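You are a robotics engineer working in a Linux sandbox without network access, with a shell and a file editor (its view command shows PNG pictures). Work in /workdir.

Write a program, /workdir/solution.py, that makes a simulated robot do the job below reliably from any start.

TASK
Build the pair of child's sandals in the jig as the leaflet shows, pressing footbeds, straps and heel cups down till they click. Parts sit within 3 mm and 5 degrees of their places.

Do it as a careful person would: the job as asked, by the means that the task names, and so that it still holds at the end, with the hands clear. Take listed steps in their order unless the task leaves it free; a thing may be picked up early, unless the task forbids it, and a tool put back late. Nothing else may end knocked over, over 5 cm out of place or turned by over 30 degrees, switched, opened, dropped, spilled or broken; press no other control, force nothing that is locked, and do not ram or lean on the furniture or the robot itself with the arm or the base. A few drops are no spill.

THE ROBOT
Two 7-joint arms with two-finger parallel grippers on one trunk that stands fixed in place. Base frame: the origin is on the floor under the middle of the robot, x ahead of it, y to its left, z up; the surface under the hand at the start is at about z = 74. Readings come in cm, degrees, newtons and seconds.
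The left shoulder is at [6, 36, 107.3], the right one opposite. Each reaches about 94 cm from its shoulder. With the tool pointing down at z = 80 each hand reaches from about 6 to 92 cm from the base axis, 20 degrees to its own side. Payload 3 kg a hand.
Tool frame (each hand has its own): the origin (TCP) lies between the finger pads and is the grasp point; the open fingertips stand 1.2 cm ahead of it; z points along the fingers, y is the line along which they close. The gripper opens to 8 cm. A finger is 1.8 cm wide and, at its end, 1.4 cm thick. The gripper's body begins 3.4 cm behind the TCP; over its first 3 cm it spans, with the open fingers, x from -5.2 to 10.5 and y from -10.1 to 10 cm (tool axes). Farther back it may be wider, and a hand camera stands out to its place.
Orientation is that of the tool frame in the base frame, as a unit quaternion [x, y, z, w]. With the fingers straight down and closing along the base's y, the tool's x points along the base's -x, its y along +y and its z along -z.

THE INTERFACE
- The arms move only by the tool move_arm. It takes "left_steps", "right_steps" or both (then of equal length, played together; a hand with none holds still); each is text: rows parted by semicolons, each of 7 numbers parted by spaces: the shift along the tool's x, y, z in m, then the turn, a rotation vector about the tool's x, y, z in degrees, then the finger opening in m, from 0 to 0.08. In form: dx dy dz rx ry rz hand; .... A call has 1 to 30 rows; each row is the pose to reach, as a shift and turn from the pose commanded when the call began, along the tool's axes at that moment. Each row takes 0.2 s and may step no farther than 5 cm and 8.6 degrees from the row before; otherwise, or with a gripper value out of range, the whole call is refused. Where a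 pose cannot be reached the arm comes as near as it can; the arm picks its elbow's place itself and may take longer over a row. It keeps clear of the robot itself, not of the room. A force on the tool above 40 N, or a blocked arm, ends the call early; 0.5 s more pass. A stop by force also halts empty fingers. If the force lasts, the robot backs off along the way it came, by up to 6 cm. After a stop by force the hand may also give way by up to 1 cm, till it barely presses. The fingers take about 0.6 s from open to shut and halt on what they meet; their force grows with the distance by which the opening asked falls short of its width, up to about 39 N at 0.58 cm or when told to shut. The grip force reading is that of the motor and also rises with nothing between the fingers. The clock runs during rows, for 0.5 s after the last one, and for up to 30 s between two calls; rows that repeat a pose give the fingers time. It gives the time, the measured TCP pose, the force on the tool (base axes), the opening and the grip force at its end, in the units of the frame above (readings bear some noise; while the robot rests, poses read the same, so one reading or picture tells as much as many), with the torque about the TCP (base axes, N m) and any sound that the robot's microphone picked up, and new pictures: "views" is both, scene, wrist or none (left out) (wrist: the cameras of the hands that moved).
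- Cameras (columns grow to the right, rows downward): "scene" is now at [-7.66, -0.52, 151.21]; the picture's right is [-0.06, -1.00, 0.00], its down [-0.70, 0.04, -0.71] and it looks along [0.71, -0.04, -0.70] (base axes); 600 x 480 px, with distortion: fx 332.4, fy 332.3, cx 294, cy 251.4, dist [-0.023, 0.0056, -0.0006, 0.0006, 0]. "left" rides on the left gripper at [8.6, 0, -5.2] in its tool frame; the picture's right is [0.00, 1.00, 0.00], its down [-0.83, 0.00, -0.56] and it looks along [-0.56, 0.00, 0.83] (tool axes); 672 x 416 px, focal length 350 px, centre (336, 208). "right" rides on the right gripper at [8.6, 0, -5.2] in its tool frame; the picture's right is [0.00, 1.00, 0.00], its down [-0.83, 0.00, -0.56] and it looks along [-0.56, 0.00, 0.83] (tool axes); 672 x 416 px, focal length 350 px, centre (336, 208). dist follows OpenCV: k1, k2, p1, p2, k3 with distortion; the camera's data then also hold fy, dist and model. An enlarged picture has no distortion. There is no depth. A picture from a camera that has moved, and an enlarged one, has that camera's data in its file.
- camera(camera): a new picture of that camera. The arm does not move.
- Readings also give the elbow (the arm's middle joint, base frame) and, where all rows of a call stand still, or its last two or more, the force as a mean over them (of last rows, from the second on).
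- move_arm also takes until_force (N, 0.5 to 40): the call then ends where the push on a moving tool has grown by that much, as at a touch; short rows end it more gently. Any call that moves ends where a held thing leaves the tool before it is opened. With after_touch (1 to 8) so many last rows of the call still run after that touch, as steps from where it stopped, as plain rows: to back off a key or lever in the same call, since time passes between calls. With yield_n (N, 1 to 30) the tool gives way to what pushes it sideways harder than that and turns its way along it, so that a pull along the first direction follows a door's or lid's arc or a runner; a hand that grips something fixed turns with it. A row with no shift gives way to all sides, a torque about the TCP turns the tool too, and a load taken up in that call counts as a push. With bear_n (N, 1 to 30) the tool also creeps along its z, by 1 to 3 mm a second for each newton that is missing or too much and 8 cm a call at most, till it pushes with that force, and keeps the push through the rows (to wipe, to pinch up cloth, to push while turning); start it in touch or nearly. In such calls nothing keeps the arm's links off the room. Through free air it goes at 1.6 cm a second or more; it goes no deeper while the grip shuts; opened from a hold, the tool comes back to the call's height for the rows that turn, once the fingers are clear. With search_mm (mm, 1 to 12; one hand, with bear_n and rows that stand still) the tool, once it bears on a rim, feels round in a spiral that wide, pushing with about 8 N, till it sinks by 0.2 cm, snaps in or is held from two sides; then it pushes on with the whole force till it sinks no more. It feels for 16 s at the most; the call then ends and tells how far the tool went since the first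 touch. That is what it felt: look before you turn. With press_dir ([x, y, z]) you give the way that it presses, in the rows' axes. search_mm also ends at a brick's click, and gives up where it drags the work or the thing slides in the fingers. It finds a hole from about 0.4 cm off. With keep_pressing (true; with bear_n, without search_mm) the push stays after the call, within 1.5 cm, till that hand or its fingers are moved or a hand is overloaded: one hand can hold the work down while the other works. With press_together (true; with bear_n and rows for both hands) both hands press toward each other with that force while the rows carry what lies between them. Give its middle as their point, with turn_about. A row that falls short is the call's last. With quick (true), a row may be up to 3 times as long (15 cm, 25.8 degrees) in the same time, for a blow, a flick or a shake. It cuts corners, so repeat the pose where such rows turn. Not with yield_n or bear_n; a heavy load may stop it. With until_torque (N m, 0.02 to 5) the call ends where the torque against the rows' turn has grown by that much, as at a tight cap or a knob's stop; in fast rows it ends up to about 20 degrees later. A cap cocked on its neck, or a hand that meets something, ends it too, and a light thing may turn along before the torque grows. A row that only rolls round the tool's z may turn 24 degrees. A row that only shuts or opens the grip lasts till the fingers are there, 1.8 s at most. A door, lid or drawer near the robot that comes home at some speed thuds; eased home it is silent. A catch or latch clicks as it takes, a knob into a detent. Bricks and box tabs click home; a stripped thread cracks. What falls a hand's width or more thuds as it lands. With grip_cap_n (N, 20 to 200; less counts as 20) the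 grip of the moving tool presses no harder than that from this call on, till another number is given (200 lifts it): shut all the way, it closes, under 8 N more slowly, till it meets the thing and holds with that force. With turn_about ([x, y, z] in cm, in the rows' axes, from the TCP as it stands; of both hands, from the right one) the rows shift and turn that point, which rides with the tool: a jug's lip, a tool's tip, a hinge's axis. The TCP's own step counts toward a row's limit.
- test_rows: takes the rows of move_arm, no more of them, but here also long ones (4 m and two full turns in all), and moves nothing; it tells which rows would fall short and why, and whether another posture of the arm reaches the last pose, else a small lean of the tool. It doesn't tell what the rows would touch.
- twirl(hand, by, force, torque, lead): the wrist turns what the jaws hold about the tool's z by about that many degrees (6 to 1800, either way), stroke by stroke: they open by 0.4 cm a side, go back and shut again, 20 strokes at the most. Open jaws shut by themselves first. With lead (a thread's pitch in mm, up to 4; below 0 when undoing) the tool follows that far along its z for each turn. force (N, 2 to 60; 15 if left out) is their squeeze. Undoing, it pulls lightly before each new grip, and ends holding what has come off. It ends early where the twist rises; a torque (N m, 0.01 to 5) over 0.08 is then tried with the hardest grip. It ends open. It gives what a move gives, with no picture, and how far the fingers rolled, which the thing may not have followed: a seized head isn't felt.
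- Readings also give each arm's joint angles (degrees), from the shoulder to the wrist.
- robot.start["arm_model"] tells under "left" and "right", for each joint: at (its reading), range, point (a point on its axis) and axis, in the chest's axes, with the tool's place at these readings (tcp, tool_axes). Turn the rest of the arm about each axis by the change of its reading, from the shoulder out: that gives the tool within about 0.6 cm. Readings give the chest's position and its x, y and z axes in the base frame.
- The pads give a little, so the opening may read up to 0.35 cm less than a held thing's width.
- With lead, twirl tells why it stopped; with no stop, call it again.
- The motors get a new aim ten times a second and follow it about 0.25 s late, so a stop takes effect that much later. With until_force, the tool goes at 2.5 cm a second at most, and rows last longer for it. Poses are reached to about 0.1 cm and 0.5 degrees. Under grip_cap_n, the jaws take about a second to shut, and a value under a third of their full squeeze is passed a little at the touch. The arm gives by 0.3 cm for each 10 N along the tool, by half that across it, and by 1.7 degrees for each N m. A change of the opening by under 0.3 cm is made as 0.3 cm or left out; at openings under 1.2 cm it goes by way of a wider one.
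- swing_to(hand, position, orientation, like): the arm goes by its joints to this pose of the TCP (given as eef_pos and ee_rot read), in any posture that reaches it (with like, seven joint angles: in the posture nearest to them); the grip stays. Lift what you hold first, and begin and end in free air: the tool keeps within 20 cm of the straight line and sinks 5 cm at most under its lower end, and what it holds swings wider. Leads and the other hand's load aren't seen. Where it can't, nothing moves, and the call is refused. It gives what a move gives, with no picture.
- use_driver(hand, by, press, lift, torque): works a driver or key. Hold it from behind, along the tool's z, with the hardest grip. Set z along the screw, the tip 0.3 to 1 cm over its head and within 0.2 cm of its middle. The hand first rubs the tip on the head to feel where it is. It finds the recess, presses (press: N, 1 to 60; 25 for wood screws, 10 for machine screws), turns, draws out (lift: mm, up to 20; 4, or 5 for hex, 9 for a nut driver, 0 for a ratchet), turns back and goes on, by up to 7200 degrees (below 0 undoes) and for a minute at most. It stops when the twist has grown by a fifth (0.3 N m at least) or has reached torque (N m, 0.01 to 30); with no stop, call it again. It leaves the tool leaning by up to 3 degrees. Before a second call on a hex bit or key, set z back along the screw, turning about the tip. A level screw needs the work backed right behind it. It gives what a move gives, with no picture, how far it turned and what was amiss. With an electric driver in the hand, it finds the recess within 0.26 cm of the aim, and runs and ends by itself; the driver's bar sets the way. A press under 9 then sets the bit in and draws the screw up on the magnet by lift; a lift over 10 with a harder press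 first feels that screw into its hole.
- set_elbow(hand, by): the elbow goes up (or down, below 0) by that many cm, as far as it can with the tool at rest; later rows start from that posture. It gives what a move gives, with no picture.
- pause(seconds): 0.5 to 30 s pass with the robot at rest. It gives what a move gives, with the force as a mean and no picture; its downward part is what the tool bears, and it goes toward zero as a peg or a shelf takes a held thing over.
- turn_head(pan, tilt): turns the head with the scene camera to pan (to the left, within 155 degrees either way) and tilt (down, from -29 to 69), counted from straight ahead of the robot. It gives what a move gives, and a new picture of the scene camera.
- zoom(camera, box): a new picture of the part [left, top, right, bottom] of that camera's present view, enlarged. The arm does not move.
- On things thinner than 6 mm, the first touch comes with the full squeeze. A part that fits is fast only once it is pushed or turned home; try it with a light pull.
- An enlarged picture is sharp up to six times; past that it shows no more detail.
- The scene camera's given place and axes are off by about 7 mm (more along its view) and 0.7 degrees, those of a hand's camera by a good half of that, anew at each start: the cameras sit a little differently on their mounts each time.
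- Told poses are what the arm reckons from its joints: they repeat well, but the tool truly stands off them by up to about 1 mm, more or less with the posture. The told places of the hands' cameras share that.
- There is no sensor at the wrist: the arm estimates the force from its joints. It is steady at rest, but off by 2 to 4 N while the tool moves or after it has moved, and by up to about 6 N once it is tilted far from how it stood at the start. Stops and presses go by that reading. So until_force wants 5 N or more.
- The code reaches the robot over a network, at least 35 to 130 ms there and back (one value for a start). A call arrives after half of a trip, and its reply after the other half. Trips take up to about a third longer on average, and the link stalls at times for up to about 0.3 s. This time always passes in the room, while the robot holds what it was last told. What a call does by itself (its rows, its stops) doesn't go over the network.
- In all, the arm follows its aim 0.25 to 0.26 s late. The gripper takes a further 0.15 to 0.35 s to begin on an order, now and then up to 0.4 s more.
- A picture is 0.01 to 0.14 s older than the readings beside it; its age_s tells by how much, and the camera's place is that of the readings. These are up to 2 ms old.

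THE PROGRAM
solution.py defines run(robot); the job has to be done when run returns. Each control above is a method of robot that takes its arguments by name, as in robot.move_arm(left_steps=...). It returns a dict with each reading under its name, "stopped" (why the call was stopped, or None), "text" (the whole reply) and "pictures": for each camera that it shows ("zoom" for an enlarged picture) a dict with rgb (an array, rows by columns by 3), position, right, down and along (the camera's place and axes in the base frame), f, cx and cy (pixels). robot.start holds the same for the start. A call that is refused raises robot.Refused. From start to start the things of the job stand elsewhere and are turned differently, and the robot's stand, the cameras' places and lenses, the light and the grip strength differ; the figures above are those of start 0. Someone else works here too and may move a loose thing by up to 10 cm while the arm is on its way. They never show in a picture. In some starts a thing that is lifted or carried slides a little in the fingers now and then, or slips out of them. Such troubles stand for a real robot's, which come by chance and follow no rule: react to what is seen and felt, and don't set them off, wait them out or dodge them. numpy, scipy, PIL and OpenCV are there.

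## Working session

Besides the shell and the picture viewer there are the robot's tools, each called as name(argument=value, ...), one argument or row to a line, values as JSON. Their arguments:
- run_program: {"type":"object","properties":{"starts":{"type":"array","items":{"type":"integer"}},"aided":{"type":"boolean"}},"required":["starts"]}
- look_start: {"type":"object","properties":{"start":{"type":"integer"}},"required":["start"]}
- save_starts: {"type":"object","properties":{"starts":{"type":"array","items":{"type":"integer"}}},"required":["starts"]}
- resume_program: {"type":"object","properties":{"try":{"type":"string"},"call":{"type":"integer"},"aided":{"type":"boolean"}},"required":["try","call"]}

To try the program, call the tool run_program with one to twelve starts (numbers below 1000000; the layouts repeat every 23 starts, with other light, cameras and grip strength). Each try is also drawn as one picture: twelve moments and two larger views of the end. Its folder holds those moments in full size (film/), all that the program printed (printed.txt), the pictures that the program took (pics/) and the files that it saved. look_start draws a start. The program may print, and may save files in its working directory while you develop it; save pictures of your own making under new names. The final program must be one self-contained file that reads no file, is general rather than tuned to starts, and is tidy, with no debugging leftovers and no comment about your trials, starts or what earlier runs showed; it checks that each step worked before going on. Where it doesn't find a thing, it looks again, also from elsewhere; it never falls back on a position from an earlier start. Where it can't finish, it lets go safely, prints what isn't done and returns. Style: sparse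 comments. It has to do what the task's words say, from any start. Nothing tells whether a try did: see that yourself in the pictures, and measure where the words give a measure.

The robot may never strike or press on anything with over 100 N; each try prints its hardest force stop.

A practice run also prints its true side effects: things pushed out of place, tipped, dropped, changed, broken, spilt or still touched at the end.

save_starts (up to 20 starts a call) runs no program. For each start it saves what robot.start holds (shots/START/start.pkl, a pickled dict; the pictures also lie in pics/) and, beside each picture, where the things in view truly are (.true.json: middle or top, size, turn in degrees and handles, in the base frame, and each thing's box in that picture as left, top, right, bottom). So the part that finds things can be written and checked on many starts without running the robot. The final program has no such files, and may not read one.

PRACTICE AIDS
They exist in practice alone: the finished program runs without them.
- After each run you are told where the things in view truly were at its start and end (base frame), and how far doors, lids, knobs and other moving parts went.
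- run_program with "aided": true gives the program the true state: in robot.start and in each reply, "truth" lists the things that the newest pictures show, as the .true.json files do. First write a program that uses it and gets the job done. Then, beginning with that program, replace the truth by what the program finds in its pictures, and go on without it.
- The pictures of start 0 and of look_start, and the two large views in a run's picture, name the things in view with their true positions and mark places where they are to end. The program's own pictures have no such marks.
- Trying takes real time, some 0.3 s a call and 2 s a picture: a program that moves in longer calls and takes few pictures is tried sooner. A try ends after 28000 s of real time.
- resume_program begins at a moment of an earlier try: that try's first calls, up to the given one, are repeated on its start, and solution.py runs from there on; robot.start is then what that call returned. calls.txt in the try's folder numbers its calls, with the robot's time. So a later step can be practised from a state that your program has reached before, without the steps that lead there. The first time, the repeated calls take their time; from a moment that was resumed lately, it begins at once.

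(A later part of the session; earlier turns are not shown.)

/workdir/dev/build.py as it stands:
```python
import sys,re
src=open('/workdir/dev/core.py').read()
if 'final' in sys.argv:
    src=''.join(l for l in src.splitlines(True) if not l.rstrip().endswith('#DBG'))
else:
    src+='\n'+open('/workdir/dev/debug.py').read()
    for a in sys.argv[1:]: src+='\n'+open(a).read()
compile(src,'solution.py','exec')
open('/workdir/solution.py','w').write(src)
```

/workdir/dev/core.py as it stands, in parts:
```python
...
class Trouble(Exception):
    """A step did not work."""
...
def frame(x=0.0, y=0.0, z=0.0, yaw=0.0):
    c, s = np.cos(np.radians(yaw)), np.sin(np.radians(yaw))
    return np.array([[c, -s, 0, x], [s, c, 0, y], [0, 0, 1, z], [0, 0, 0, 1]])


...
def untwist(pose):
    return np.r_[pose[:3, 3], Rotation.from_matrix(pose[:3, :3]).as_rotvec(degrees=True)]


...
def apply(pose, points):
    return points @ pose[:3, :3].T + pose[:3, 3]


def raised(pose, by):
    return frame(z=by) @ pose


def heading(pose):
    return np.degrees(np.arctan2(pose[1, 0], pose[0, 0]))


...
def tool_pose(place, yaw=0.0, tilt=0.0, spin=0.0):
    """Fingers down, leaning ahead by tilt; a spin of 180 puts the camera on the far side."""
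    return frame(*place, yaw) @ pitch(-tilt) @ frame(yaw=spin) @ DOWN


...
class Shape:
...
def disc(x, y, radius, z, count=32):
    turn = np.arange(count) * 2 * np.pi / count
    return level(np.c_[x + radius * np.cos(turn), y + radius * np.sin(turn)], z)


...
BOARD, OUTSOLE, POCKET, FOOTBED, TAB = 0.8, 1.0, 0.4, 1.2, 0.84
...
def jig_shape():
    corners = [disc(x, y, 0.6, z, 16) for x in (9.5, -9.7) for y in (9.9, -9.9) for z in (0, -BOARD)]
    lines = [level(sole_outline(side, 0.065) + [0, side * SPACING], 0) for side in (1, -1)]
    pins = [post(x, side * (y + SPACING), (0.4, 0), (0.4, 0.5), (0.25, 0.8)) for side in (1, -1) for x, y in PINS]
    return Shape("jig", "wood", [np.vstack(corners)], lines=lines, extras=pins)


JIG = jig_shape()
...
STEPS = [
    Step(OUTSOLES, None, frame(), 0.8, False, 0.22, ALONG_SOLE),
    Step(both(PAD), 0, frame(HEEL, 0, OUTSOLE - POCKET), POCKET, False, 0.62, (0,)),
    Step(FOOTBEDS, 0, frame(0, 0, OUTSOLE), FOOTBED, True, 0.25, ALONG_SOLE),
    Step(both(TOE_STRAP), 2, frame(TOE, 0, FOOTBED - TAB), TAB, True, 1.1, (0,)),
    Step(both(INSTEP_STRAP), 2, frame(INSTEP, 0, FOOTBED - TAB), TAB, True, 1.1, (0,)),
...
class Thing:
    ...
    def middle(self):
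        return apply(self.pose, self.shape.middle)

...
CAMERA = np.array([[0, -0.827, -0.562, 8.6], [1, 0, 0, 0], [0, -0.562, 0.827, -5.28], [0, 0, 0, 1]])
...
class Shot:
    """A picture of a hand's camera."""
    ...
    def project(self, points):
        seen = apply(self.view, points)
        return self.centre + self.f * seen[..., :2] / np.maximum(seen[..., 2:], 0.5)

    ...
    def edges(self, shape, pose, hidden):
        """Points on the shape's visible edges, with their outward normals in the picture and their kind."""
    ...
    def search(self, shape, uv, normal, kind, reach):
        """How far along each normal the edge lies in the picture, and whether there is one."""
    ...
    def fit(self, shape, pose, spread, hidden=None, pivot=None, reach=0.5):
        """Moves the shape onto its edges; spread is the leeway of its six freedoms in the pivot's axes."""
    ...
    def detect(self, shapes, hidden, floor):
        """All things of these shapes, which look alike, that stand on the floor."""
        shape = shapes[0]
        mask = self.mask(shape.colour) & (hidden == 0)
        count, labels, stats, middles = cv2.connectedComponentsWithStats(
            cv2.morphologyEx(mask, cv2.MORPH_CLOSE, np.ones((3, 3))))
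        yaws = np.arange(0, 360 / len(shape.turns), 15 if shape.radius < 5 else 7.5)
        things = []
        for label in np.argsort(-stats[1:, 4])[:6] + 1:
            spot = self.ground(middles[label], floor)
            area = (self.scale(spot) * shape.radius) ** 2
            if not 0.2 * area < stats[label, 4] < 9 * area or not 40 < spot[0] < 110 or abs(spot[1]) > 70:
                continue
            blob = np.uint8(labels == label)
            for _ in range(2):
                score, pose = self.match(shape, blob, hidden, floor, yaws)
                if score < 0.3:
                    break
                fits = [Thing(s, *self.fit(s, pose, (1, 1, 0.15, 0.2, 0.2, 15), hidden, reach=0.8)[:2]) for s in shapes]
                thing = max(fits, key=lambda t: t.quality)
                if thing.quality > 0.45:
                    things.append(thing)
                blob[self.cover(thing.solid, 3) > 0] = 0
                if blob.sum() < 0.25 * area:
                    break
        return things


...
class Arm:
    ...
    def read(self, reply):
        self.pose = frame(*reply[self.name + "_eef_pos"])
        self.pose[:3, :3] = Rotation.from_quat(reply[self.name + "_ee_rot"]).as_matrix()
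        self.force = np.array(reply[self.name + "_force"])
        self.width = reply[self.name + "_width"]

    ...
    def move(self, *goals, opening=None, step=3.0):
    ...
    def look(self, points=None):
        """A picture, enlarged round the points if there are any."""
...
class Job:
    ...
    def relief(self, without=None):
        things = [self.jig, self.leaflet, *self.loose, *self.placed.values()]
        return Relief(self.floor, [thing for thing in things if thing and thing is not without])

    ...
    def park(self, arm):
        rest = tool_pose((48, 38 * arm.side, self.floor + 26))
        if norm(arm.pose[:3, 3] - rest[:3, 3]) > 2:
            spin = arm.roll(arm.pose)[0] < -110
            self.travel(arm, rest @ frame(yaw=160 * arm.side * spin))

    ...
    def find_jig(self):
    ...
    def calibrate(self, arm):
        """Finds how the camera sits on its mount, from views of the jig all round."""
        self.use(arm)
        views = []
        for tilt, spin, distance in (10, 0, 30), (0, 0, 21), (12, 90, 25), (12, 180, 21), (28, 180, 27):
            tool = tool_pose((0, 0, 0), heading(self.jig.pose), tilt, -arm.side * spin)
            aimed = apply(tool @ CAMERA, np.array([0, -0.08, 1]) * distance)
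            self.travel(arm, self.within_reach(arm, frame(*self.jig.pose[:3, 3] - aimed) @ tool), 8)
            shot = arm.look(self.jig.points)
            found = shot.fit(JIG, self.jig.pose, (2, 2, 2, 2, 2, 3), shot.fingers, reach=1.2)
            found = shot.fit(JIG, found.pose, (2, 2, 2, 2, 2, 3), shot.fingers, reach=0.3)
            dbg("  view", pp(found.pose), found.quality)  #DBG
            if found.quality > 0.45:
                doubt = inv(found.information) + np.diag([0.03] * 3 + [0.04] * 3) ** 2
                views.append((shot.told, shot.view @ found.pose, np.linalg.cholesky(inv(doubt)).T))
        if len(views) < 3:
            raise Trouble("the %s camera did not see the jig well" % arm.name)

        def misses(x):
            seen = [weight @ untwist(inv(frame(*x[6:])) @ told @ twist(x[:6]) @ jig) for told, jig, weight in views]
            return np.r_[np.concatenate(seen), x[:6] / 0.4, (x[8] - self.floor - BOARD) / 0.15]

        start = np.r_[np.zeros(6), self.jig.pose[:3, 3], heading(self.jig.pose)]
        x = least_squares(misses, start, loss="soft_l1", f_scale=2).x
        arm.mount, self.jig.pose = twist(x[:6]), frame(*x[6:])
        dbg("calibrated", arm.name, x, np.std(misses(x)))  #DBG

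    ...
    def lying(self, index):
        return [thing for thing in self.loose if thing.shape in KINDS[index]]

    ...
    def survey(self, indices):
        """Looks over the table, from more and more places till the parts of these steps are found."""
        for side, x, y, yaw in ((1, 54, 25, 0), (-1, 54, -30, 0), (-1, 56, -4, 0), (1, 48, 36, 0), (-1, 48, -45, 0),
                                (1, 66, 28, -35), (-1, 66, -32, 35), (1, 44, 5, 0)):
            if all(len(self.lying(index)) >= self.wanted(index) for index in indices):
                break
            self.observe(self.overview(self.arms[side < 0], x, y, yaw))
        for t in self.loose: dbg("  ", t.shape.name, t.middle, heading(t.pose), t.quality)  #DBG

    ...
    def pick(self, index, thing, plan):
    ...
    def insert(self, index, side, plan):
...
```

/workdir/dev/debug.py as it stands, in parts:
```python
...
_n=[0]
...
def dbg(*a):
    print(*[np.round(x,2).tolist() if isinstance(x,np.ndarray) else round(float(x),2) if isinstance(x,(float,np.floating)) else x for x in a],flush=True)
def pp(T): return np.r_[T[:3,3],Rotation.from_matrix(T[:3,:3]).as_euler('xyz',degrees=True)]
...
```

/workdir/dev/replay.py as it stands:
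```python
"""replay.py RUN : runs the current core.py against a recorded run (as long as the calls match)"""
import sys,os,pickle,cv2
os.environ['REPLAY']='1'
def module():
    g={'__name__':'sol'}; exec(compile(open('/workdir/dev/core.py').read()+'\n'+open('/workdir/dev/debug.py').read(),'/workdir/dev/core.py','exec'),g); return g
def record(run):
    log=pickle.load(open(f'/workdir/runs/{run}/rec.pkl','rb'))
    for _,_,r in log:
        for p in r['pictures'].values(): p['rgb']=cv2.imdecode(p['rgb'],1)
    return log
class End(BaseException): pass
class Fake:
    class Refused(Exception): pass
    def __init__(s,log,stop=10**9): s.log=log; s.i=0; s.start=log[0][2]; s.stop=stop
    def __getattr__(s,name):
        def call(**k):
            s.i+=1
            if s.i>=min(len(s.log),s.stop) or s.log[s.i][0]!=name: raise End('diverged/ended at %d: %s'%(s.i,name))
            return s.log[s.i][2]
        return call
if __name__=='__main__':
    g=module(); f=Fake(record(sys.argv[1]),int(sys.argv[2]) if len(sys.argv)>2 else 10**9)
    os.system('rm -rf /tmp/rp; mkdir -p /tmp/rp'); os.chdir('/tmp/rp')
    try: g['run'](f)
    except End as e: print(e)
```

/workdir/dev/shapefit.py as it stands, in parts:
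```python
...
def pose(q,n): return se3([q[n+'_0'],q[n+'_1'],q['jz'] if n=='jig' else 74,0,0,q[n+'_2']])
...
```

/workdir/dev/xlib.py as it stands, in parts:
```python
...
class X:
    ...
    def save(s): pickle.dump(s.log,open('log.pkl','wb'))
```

View /tmp/m.png

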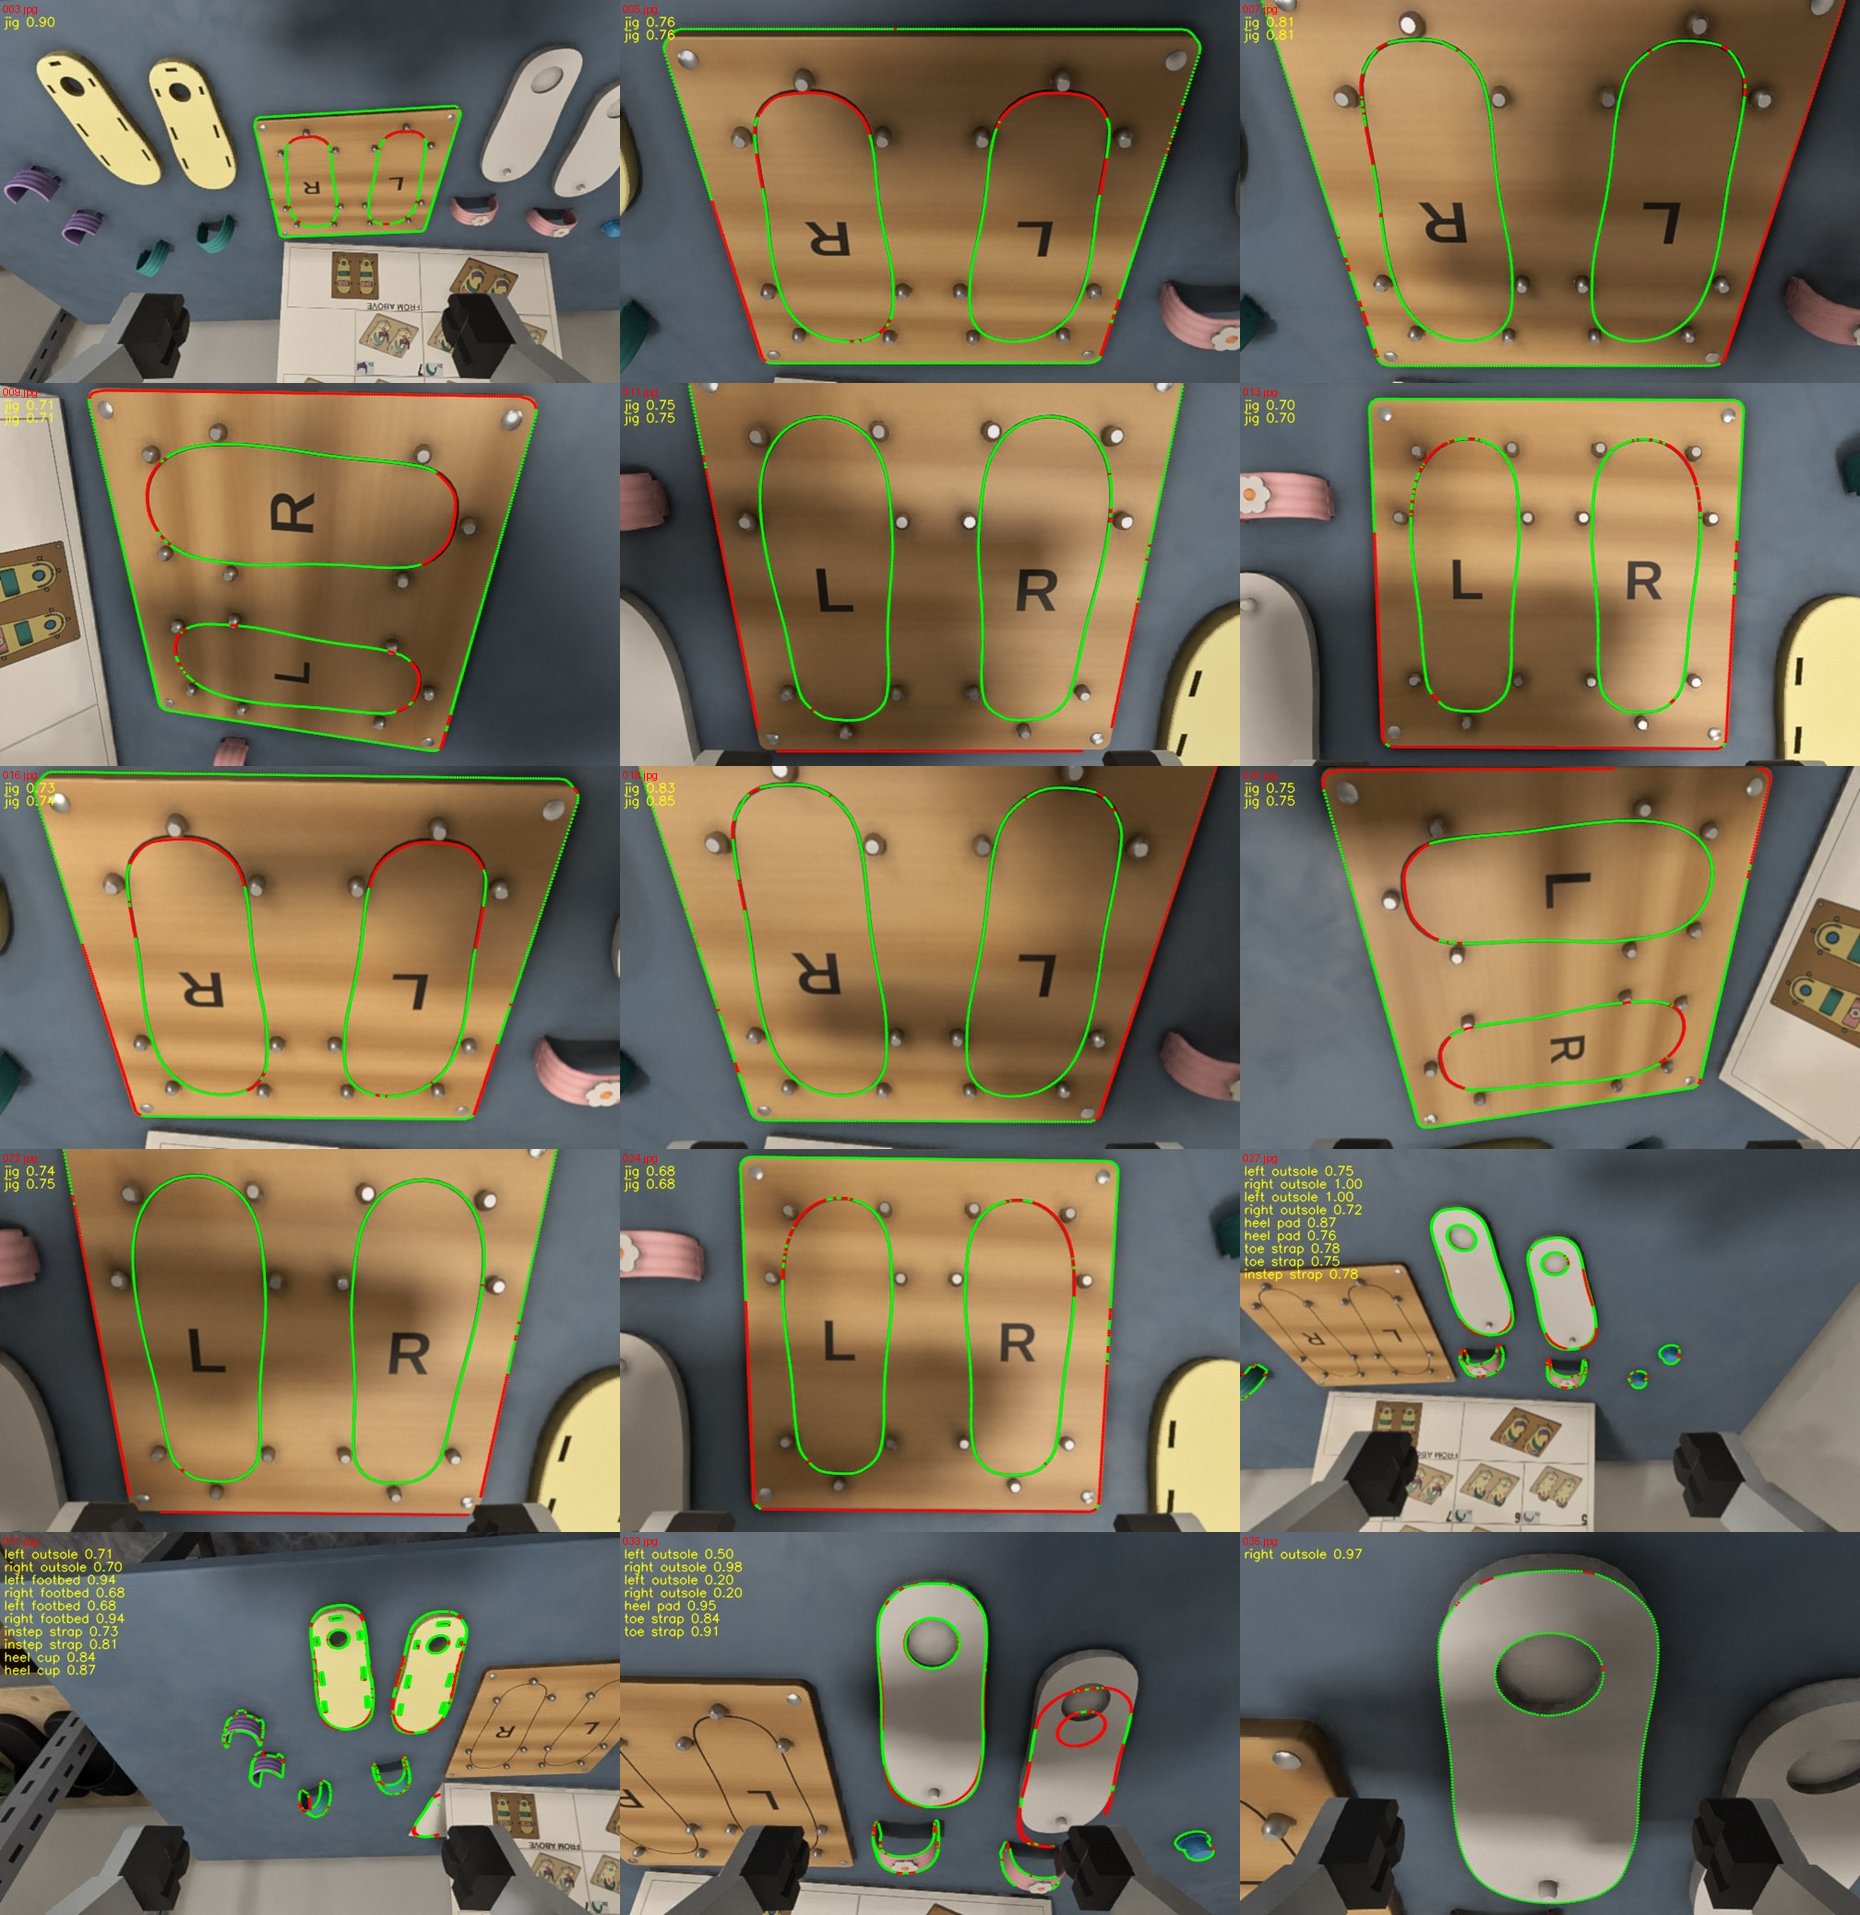

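View /workdir/runs/006_start12/film.png

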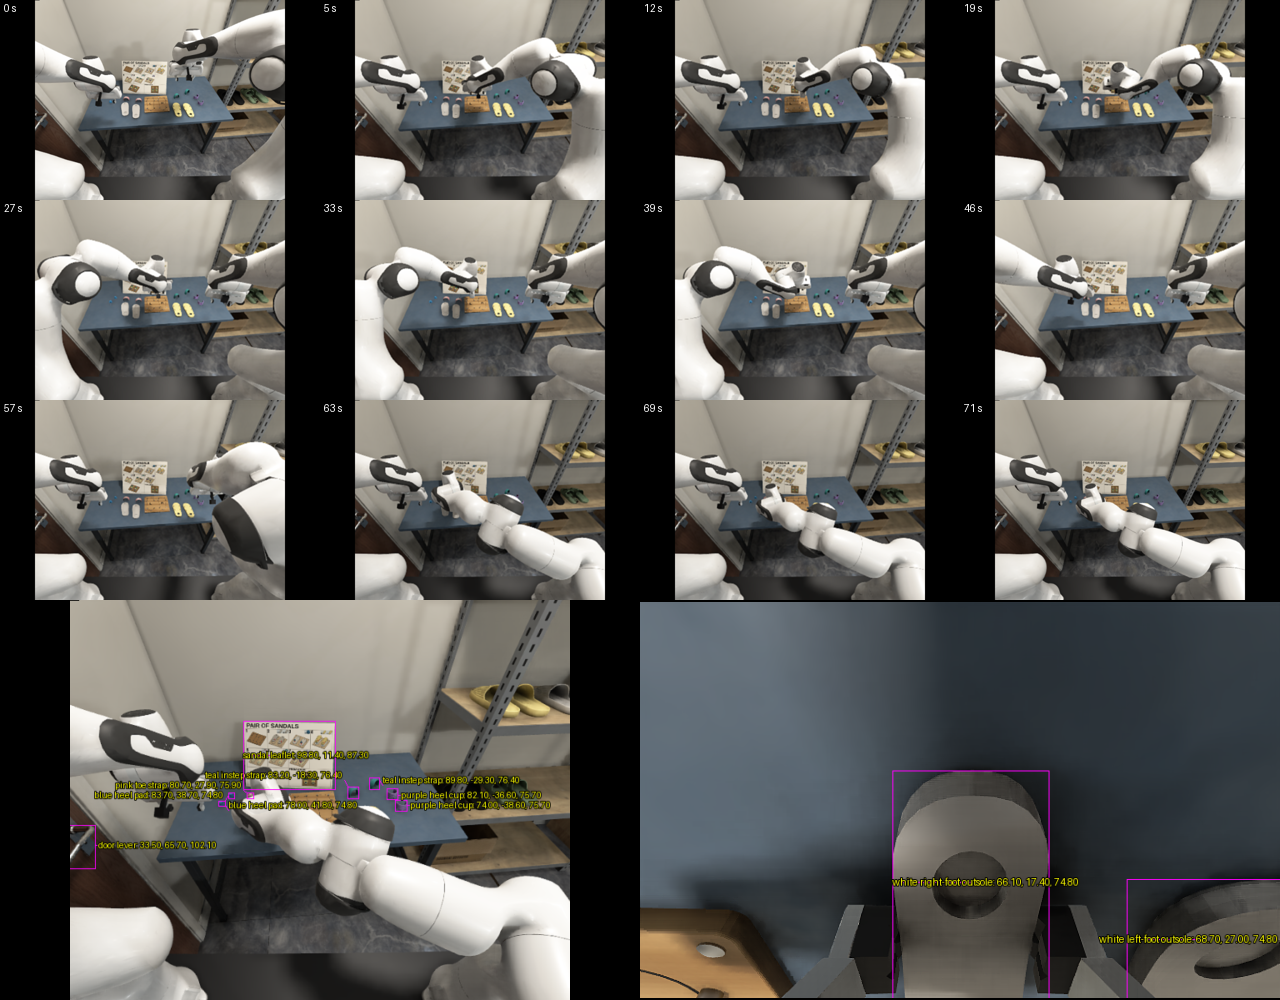

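```bash
cd /workdir && ls runs/006_start12/film runs/006_start12/pics | head -60; python3 - <<'E'
import sys; sys.path.insert(0,'dev')
import replay
log=replay.record('006_start12')
for i,(n,k,r) in enumerate(log):
    if n=='move_arm':
        h='left' if 'left_steps' in k else 'right'
        print(i,h,r[h+'_eef_pos'],r[h+'_joint angles'],r[h+'_elbow'])
print(log[0][2]['arm_model']['right'])
E
```

```text
runs/006_start12/film:
00_0s.png
01_5s.png
02_12s.png
03_19s.png
04_27s.png
05_33s.png
06_39s.png
07_46s.png
08_57s.png
09_63s.png
10_69s.png
11_71s.png

runs/006_start12/pics:
000_left.json
000_left.png
000_right.json
000_right.png
000_scene.json
000_scene.png
003_right.json
003_right.png
006_zoom.json
006_zoom.png
008_zoom.json
008_zoom.png
011_zoom.json
011_zoom.png
013_zoom.json
013_zoom.png
016_zoom.json
016_zoom.png
020_zoom.json
020_zoom.png
022_zoom.json
022_zoom.png
025_zoom.json
025_zoom.png
027_zoom.json
027_zoom.png
030_zoom.json
030_zoom.png
034_left.json
034_left.png
039_right.json
039_right.png
042_right.json
042_right.png
044_zoom.json
044_zoom.png
1 left [47.96, 38.05, 99.96] [-1.8, -16.4, -0.9, 147.9, -0.4, 48.6, -2.6] [5.0, 36.11, 139.9]
2 right [55.93, -4.96, 100.0] [23.0, 7.2, 10.1, 123.6, -12.3, 39.7, 41.5] [16.51, -30.0, 137.6]
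4 right [65.23, -0.38, 94.24] [23.0, 28.8, 9.7, 100.5, -13.2, 42.9, 36.0] [25.99, -26.01, 131.09]
6 right [73.18, 0.28, 87.89] [21.6, 52.4, 10.2, 67.5, -9.2, 60.5, 28.0] [33.3, -23.6, 120.22]
8 right [71.88, -3.65, 90.94] [8.0, 40.2, 22.8, 90.3, -27.5, 43.6, -51.0] [31.5, -29.2, 126.51]
10 right [74.09, 0.38, 87.93] [4.5, 53.7, 34.4, 76.7, -41.9, 50.6, -134.2] [35.0, -29.11, 120.5]
12 right [70.67, 0.11, 93.22] [3.0, 38.2, 30.9, 97.2, -56.5, 33.2, -116.0] [30.8, -30.38, 127.8]
14 right [47.99, -38.01, 99.98] [-37.8, -19.7, 35.1, 147.4, 14.4, 50.0, -173.7] [5.51, -29.61, 139.29]
15 left [65.37, -0.36, 94.31] [21.7, 30.1, 12.3, 98.2, -17.1, 45.4, 47.7] [26.59, 25.91, 130.6]
17 left [73.34, 0.22, 87.8] [19.6, 52.7, 12.9, 67.4, -11.8, 61.0, 37.5] [33.69, 24.18, 120.0]
19 left [71.44, 3.88, 91.02] [6.8, 39.9, 24.5, 91.0, -30.8, 44.9, -40.3] [31.4, 29.51, 126.72]
21 left [74.21, 0.28, 88.0] [3.1, 54.4, 36.5, 76.4, -45.3, 52.6, -124.1] [35.2, 29.49, 120.28]
23 left [70.8, 0.0, 93.25] [4.2, 38.8, 31.4, 95.1, -58.5, 39.0, -106.6] [30.89, 29.9, 127.51]
25 left [55.22, 23.12, 99.61] [-8.3, -6.4, 23.6, 141.6, -1.9, 31.5, 4.2] [10.39, 33.29, 139.49]
26 left [54.02, 25.03, 100.08] [-9.3, -9.4, 22.8, 143.5, 1.4, 33.4, 12.6] [8.79, 33.2, 139.71]
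28 left [48.02, 37.98, 100.11] [-16.9, -16.9, 14.2, 147.6, 5.4, 48.9, -6.7] [5.09, 33.6, 139.91]
29 right [53.94, -30.07, 100.11] [-63.6, -29.9, 71.2, 142.7, 41.3, 42.5, -23.4] [7.02, -20.51, 135.99]
30 right [53.97, -29.92, 100.06] [-63.8, -30.2, 71.6, 142.6, 41.4, 42.6, -21.9] [6.99, -20.3, 135.89]
32 right [62.72, 17.02, 85.6] [-106.5, -67.5, 128.8, 65.3, 48.9, 63.5, 19.3] [21.0, -7.89, 114.59]
34 right [63.03, 16.96, 78.59] [-109.3, -74.5, 131.4, 61.2, 51.5, 59.9, 18.9] [22.4, -7.9, 110.51]
36 right [63.06, 16.95, 78.06] [-109.5, -75.0, 131.6, 60.8, 51.7, 59.6, 18.5] [22.5, -8.0, 110.2]
37 right [63.07, 17.0, 75.59] [-110.6, -77.8, 132.4, 58.6, 52.4, 58.5, 18.9] [23.01, -8.1, 108.5]
38 right [63.07, 17.0, 75.63] [-110.6, -77.8, 132.3, 58.5, 52.3, 58.6, 19.0] [23.01, -8.1, 108.5]
{'at': [12.99, 9.95, 4.6, 106.58, -0.89, 63.51, 17.95], 'range': [[-164.0, 164.0], [-99.0, 99.0], [-164.0, 164.0], [6.0, 174.0], [-164.0, 164.0], [-33.0, 179.0], [-209.0, 119.0]], 'point': [[6.0, -36.0, 0.0], [6.0, -36.0, 0.0], [11.32, -34.77, 31.12], [19.07, -32.31, 29.7], [55.31, -20.73, 19.95], [55.31, -20.73, 19.95], [63.68, -18.02, 9.25]], 'axis': [[0.0, 0.0, 1.0], [-0.2247, 0.9744, 0.0], [0.1684, 0.0388, 0.985], [-0.301, 0.9535, 0.0139], [0.8516, 0.2753, -0.4462], [-0.3076, 0.9515, 0.0], [-0.0001, 0.0, -1.0]], 'slides': [False, False, False, False, False, False, False], 'tcp': [63.68, -18.02, -0.75], 'tool_axes': [[-1.0, 0.0007, 0.0001], [0.0007, 1.0, 0.0], [-0.0001, 0.0, -1.0]]}
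```

```bash
cd /workdir
cat > dev/boardfit.py <<'E'
import sys,os; sys.path.insert(0,'/workdir/dev')
import numpy as np,replay,types,cv2
from scipy.optimize import least_squares
g=replay.module(); globals().update({k:v for k,v in g.items() if not k.startswith('__')}); os.makedirs('/tmp/rp',exist_ok=True); os.chdir('/tmp/rp')
log=replay.record('006_start12'); rb=types.SimpleNamespace(start=log[0][2])
lines=Shape('jig','wood',JIG.pieces,lines=JIG.lines,outlined=False)
board=Shape('jig','wood',JIG.pieces)
rows=[]
for i in (5,7,9,11,13,16,18,20,22,24):
    arm=Arm(rb,-1 if i<14 else 1); arm.read(log[i-1][2]); shot=Shot(log[i][2]['pictures'].get('zoom') or log[i][2]['pictures'][arm.name],arm)
    f=shot.fit(lines,frame(75,.3,74.9,4),(2,2,2,2,2,3),shot.fingers,reach=1.2)
    f=shot.fit(lines,f.pose,(2,2,2,2,2,3),shot.fingers,reach=.3)
    pts,n,kind=shot.edges(board,f.pose,shot.fingers); uv=shot.project(apply(f.pose,pts))
    off,ok=shot.search(board,uv,n,kind,7.5)
    hit=uv+n*off[:,None]
    out=[]
    for name,sel,ax in (('x+',(pts[:,0]>10.05),0),('x-',pts[:,0]<-10.25,0),('y+',pts[:,1]>10.45,1),('y-',pts[:,1]<-10.45,1)):
        s=sel&ok
        if s.sum()<10: continue
        P=[]
        for h,p in zip(hit[s],pts[s]):
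            ray=(inv(f.pose)@shot.camera); d=ray[:3,:3]@[*(h-shot.centre)/shot.f,1]; o=ray[:3,3]; P.append(o+d*(p[2]-o[2])/d[2])
        P=np.array(P); out.append('%s z%.1f %.2f(%.2f)'%(name,pts[s][:,2].mean(),np.median(P[:,ax]),np.std(P[:,ax])))
    print(i,pp(f.pose).round(2),round(f.quality,2),out)
E
python3 dev/boardfit.py; python3 -c "
from PIL import Image
a=Image.open('/workdir/runs/006_start12/pics/006_zoom.png');print(a.size);b=Image.open('/workdir/runs/006_start12/pics/011_zoom.png');print(b.size)
W=Image.new('RGB',(1600,800));W.paste(a.crop((0,0,200,100)).resize((800,400),Image.LANCZOS),(0,0));W.paste(b.crop((b.width-260,0,b.width-60,100)).resize((800,400),Image.LANCZOS),(800,0))
W.paste(a.crop((100,60,300,160)).resize((800,400),Image.LANCZOS),(0,400));W.paste(b.crop((100,300,300,400)).resize((800,400),Image.LANCZOS),(800,400));W.save('/tmp/m.png')"
```

```text
5 [ 7.50e+01  4.50e-01  7.50e+01 -7.00e-02 -3.00e-02  4.23e+00] 0.98 ['x+ z0.0 10.14(0.01)', 'x- z-0.8 -10.21(0.01)', 'y+ z0.0 10.57(0.01)', 'y- z0.0 -10.57(0.01)']
7 [ 7.509e+01  4.700e-01  7.504e+01 -6.000e-02 -5.000e-02  4.230e+00] 0.98 ['x+ z0.0 10.12(0.01)', 'y+ z0.0 10.58(0.01)', 'y- z0.0 -10.57(0.01)']
9 [7.490e+01 2.600e-01 7.494e+01 5.000e-02 0.000e+00 4.270e+00] 0.98 ['x+ z0.0 10.16(0.01)', 'x- z0.0 -10.20(0.01)', 'y+ z0.0 10.54(0.01)', 'y- z-0.8 -10.55(0.01)']
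11 [ 7.509e+01  1.600e-01  7.501e+01 -4.000e-02  1.200e-01  4.270e+00] 1.0 ['x- z0.0 -10.15(0.01)', 'y+ z0.0 10.57(0.01)', 'y- z0.0 -10.56(0.00)']
13 [ 7.503e+01  1.600e-01  7.498e+01 -5.000e-02  1.700e-01  4.280e+00] 1.0 ['x+ z0.0 10.16(0.01)', 'x- z0.0 -10.19(0.02)', 'y+ z0.0 10.58(0.02)', 'y- z0.0 -10.56(0.01)']
16 [74.47 -0.12 74.67 -0.1   0.43  3.61] 0.98 ['x+ z0.0 10.14(0.01)', 'x- z-0.8 -10.19(0.01)', 'y+ z0.0 10.57(0.01)', 'y- z0.0 -10.57(0.01)']
18 [ 7.454e+01 -6.000e-02  7.486e+01 -2.100e-01  3.500e-01  3.650e+00] 0.98 ['x+ z0.0 10.14(0.01)', 'y+ z0.0 10.59(0.01)', 'y- z0.0 -10.57(0.01)']
20 [74.64  0.75 74.78  0.34  0.31  3.7 ] 0.98 ['x+ z0.0 10.16(0.01)', 'x- z0.0 -10.18(0.01)', 'y- z0.0 -10.54(0.01)']
22 [75.47  0.57 74.98  0.18 -0.24  3.71] 1.0 ['x- z0.0 -10.16(0.02)', 'y+ z0.0 10.58(0.01)', 'y- z0.0 -10.55(0.01)']
24 [75.42  0.61 75.1   0.31 -0.2   3.77] 1.0 ['x+ z0.0 10.16(0.01)', 'x- z0.0 -10.17(0.01)', 'y+ z0.0 10.58(0.02)', 'y- z0.0 -10.56(0.02)']
(672, 416)
(672, 416)
```

View /tmp/m.png

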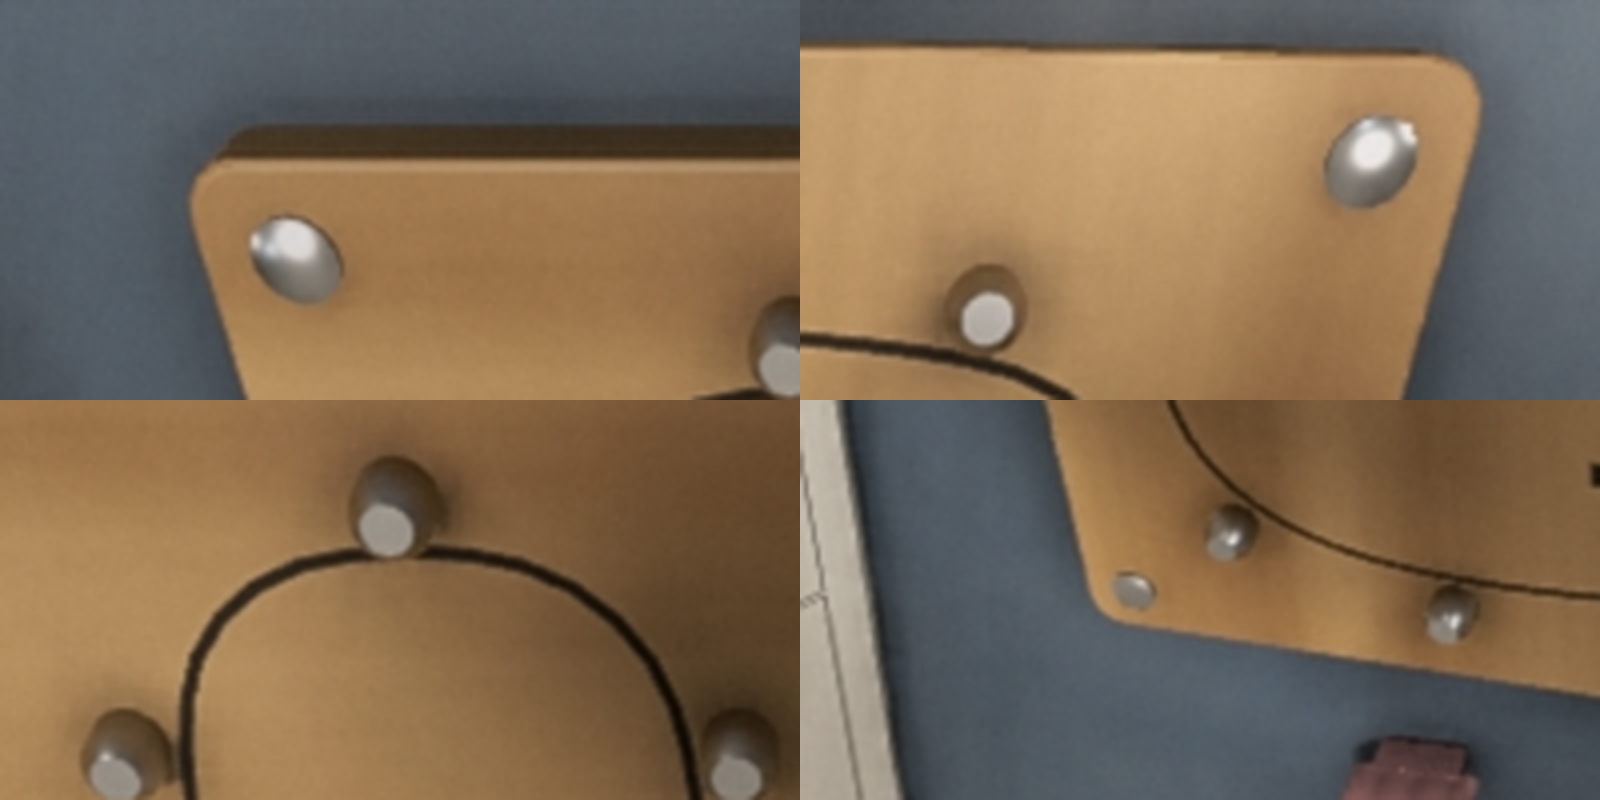

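```bash
cd /workdir && python3 - <<'E'
import re
s=open('dev/core.py').read()
s=s.replace("corners = [disc(x, y, 0.6, z, 16) for x in (9.5, -9.7) for y in (9.9, -9.9) for z in (0, -BOARD)]",
"corners = [disc(x, y, 0.8, z, 16) for x in (9.35, -9.38) for y in (9.77, -9.77) for z in (-0.03, -BOARD)]")
s=s.replace("""        for tilt, spin, distance in (10, 0, 30), (0, 0, 21), (12, 90, 25), (12, 180, 21), (28, 180, 27):
            tool = tool_pose((0, 0, 0), heading(self.jig.pose), tilt, -arm.side * spin)
            aimed = apply(tool @ CAMERA, np.array([0, -0.08, 1]) * distance)
""","""        for tilt, spin, distance, aside in ((10, 0, 29, 13), (10, 0, 29, -11), (0, 0, 20, 0), (12, 90, 24, 0),
                                            (12, 180, 21, 4), (28, 180, 26, -5)):
            tool = tool_pose((0, 0, 0), heading(self.jig.pose), tilt, -arm.side * spin)
            aimed = apply(tool @ CAMERA, np.array([0, -0.08, 1]) * distance) - [0, aside * arm.side, 0]
""")
s=s.replace("rest = tool_pose((48, 38 * arm.side, self.floor + 26))","rest = tool_pose((60, 39 * arm.side, self.floor + 22))")
s=s.replace("for side, x, y, yaw in ((1, 54, 25, 0), (-1, 54, -30, 0),","for side, x, y, yaw in ((1, 61, 25, 0), (-1, 61, -30, 0),")
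s=s.replace("""            if not 0.2 * area < stats[label, 4] < 9 * area or not 40 < spot[0] < 110 or abs(spot[1]) > 70:""","""            if not 0.2 * area < stats[label, 4] < 9 * area or not 46 < spot[0] < 110 or abs(spot[1]) > 70:""")
s=s.replace("""                if thing.quality > 0.45:
                    things.append(thing)""","""                if thing.quality > (0.8 if shape.colour == "white" else 0.5):
                    things.append(thing)""")
open('dev/core.py','w').write(s)
E
cat > /tmp/x1.py <<'E'
def xrun(self):
    self.find_jig()
    for arm in self.arms[::-1]: self.calibrate(arm)
    self.floor = self.jig.pose[2, 3] - BOARD
    self.survey(range(6))
    for index in range(6):
        step=STEPS[index]
        thing=min(self.lying(index),key=lambda t:t.middle[0]); arm=self.arms[int(thing.middle[1]<0)]
        plan=self.plan(step,thing.shape,thing.pose,thing.pose,self.relief(thing),[arm])
        dbg('PLAN',thing.shape.name,plan.cost,pp(plan.grip),plan.width)
        og=Arm.grip
        def grip(a,o):
            if o: return og(a,o)
            for d in (-0.4,0,0.3,0.6,0.9,1.3,1.8,9):
                a.opening=max(0,plan.width-d); r=a.robot.move_arm(**{a.name+'_steps':';'.join(['0 0 0 0 0 0 %.4f'%(a.opening/100)]*4)}); a.read(r)
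                dbg('   ask',a.opening,'width',a.width,'force',r[a.name+'_finger_force'],a.force, _n[0])
                if d in (-0.4,0.6,9): a.look()
            og(a,plan.opening); raise Trouble('x')
        Arm.grip=grip
        try: self.pick(index,thing,plan)
        except Trouble as e: dbg(e)
        Arm.grip=og
        arm.move(raised(arm.aim,9))
        r=arm.robot.set_elbow(hand=arm.name,by=10); dbg(r[arm.name+'_joint angles'],r['text'][:150]); arm.read(r)
        dbg(untwist(inv(arm.aim)@arm.pose))
Job.run=xrun
E
python3 dev/build.py /tmp/x1.py
```

```text
(no output)
```

run_program(
  starts=[12],
)

```text
start 12: the program ran to its end; ended at 202 s after 143 calls; force stops 0; side effects: none; picture: runs/007_start12/film.png
truly, at the start (base frame, cm): white left-foot outsole middle [68.7, 27.0, 74.8], turned -77.0 degrees; blue heel pad middle [78.0, 41.8, 74.8], turned -98.0 degrees; white right-foot outsole middle [66.1, 17.3, 74.8], turned -84.0 degrees; blue heel pad middle [83.7, 38.7, 74.8], turned -111.0 degrees; yellow left-foot footbed middle [67.4, -17.1, 74.6], turned -86.0 degrees; pink toe strap middle [80.7, 27.9, 75.9], turned -90.0 degrees; teal instep strap middle [83.2, -18.3, 76.4], turned -66.0 degrees; purple heel cup middle [74.0, -38.6, 75.7], turned -84.0 degrees; yellow right-foot footbed middle [66.8, -26.5, 74.6], turned -81.0 degrees; pink toe strap middle [78.3, 16.4, 75.9], turned -83.0 degrees; teal instep strap middle [89.8, -29.3, 76.4], turned -50.0 degrees; purple heel cup middle [82.1, -36.6, 75.7], turned -55.0 degrees; door lever middle [33.5, 65.7, 102.1], turned to -0.0 degrees (shut 0.0, open 40.0)
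truly, at the end (base frame, cm): white left-foot outsole middle [68.7, 27.0, 74.8], turned -77.0 degrees; blue heel pad middle [78.0, 41.8, 74.8], turned -98.0 degrees; white right-foot outsole middle [66.1, 17.3, 74.8], turned -84.0 degrees; blue heel pad middle [83.7, 38.7, 74.8], turned -111.0 degrees; yellow left-foot footbed middle [67.4, -17.1, 74.6], turned -86.0 degrees; pink toe strap middle [80.7, 27.9, 75.9], turned -90.0 degrees; teal instep strap middle [83.2, -18.3, 76.4], turned -66.0 degrees; purple heel cup middle [73.7, -38.5, 75.7], turned -83.0 degrees; yellow right-foot footbed middle [66.8, -26.5, 74.6], turned -81.0 degrees; pink toe strap middle [78.3, 16.4, 75.9], turned -83.0 degrees; teal instep strap middle [89.8, -29.3, 76.4], turned -50.0 degrees; purple heel cup middle [82.1, -36.6, 75.7], turned -55.0 degrees; door lever middle [33.5, 65.7, 102.1], turned to -0.0 degrees (shut 0.0, open 40.0)
truly, parts that move: door lever turns from 0 (shut) to 40 (open) degrees: -0 at the start, -0 to -0 on the way, -0 at the end
eft the tool; the commanded pose is now the measured one
   ask 4.0 width 3.66 force 22.7 [1.1, -1.6, 0.6] 96
   ask 3.5 width 3.8 force 16.6 [1.1, -1.8, 0.6] 97
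   ask 0 width 3.5 force 33.0 [1.2, -1.6, 0.6] 98
x
[15.3, 50.9, 0.0, 73.3, -0.1, 56.0, 22.4] clock: 148.1
left_eef_pos: [78.22, 16.29, 85.38]
left_ee_rot: [-0.062, 0.998, 0.002, -0.001]
left_force: [-0.7, -0.4, -0.7]
left_moment: [-0.01, -0.16
[-0.03, 0.0, -0.04, -0.2, 0.09, 0.01]
PLAN instep strap 1.47 [-0.05, 0.0, 2.44, 180.0, 10.0, 180.0] 4.81
pick instep strap right [83.08, -18.38, 74.08, 0.03, -0.01, 23.59] 0.87 [83.14, -18.34, 74.01, -0.04, 0.17, 23.6] 0.94
   ask 5.21 width 5.21 force 0.1 [0.6, -0.9, -0.3] 110
   ask 4.81 width 4.82 force 0.5 [0.6, -0.9, -0.2] 112
   ask 4.51 width 4.59 force 0.4 [0.9, -1.0, -0.6] 113
   ask 4.21 width 4.16 force 0.0 [0.9, -1.0, -0.8] 114
   ask 3.91 width 3.8 force 0.4 [0.8, -1.0, -0.7] 116
   ask 3.51 width 3.33 force 2.2 [0.8, -1.0, -0.6] 117
   ask 3.01 width 2.84 force 3.1 [0.8, -1.1, -0.7] 118
   ask 0 width 2.15 force 33.1 [0.8, -1.0, -0.7] 119
x
[2.9, 55.3, 14.3, 69.6, -13.0, 46.9, -5.3] clock: 178.3
left_eef_pos: [60.06, 38.97, 96.21]
left_ee_rot: [-0.001, 1.0, 0.002, 0.0]
left_force: [-1.1, -1.6, -0.8]
left_moment: [0.21, -0.02, 0.06
[0.0, 0.05, -0.02, 0.05, 0.14, -0.04]
PLAN heel cup 0.52 [0.0, 0.0, 2.5, 180.0, 0.0, 180.0] 4.5
pick heel cup right [74.66, -38.51, 74.26, -0.06, 0.51, 5.97] 0.75 [74.76, -38.48, 74.06, -0.09, 0.5, 6.18] 1.0
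   ask 4.91 width 4.95 force 0.1 [1.8, -0.2, 0.5] 130
   ask 4.5 width 4.49 force 0.1 [1.8, -0.3, 0.5] 132
     [133] stopped in row 3 (right hand): the held thing left the tool; the commanded pose is now the measured one
   ask 4.21 width 4.16 force 2.9 [2.3, -0.1, 1.2] 133
     [134] stopped in row 3 (right hand): the held thing left the tool; the commanded pose is now the measured one
   ask 3.9 width 3.37 force 15.0 [1.9, -0.5, 0.4] 134
     [136] stopped in row 4 (right hand): the held thing left the tool; the commanded pose is now the measured one
   ask 3.6 width 3.23 force 22.2 [1.0, -0.8, 1.3] 136
   ask 3.21 width 3.4 force 14.2 [0.7, -0.9, -0.4] 137
   ask 2.71 width 3.17 force 26.5 [0.2, -0.3, -0.3] 138
   ask 0 width 3.1 force 32.4 [0.5, -0.7, -1.2] 139
x
[-11.0, 39.6, 10.5, 93.9, -9.1, 47.4, -3.0] clock: 201.7
left_eef_pos: [60.06, 38.97, 96.21]
left_ee_rot: [-0.001, 1.0, 0.002, 0.0]
left_force: [0.0, -0.4, -1.3]
left_moment: [-0.02, 0.08, 0.0]

[-0.01, 0.09, -0.16, 0.0, 0.0, -0.11]
cpu 8 calls 143
```

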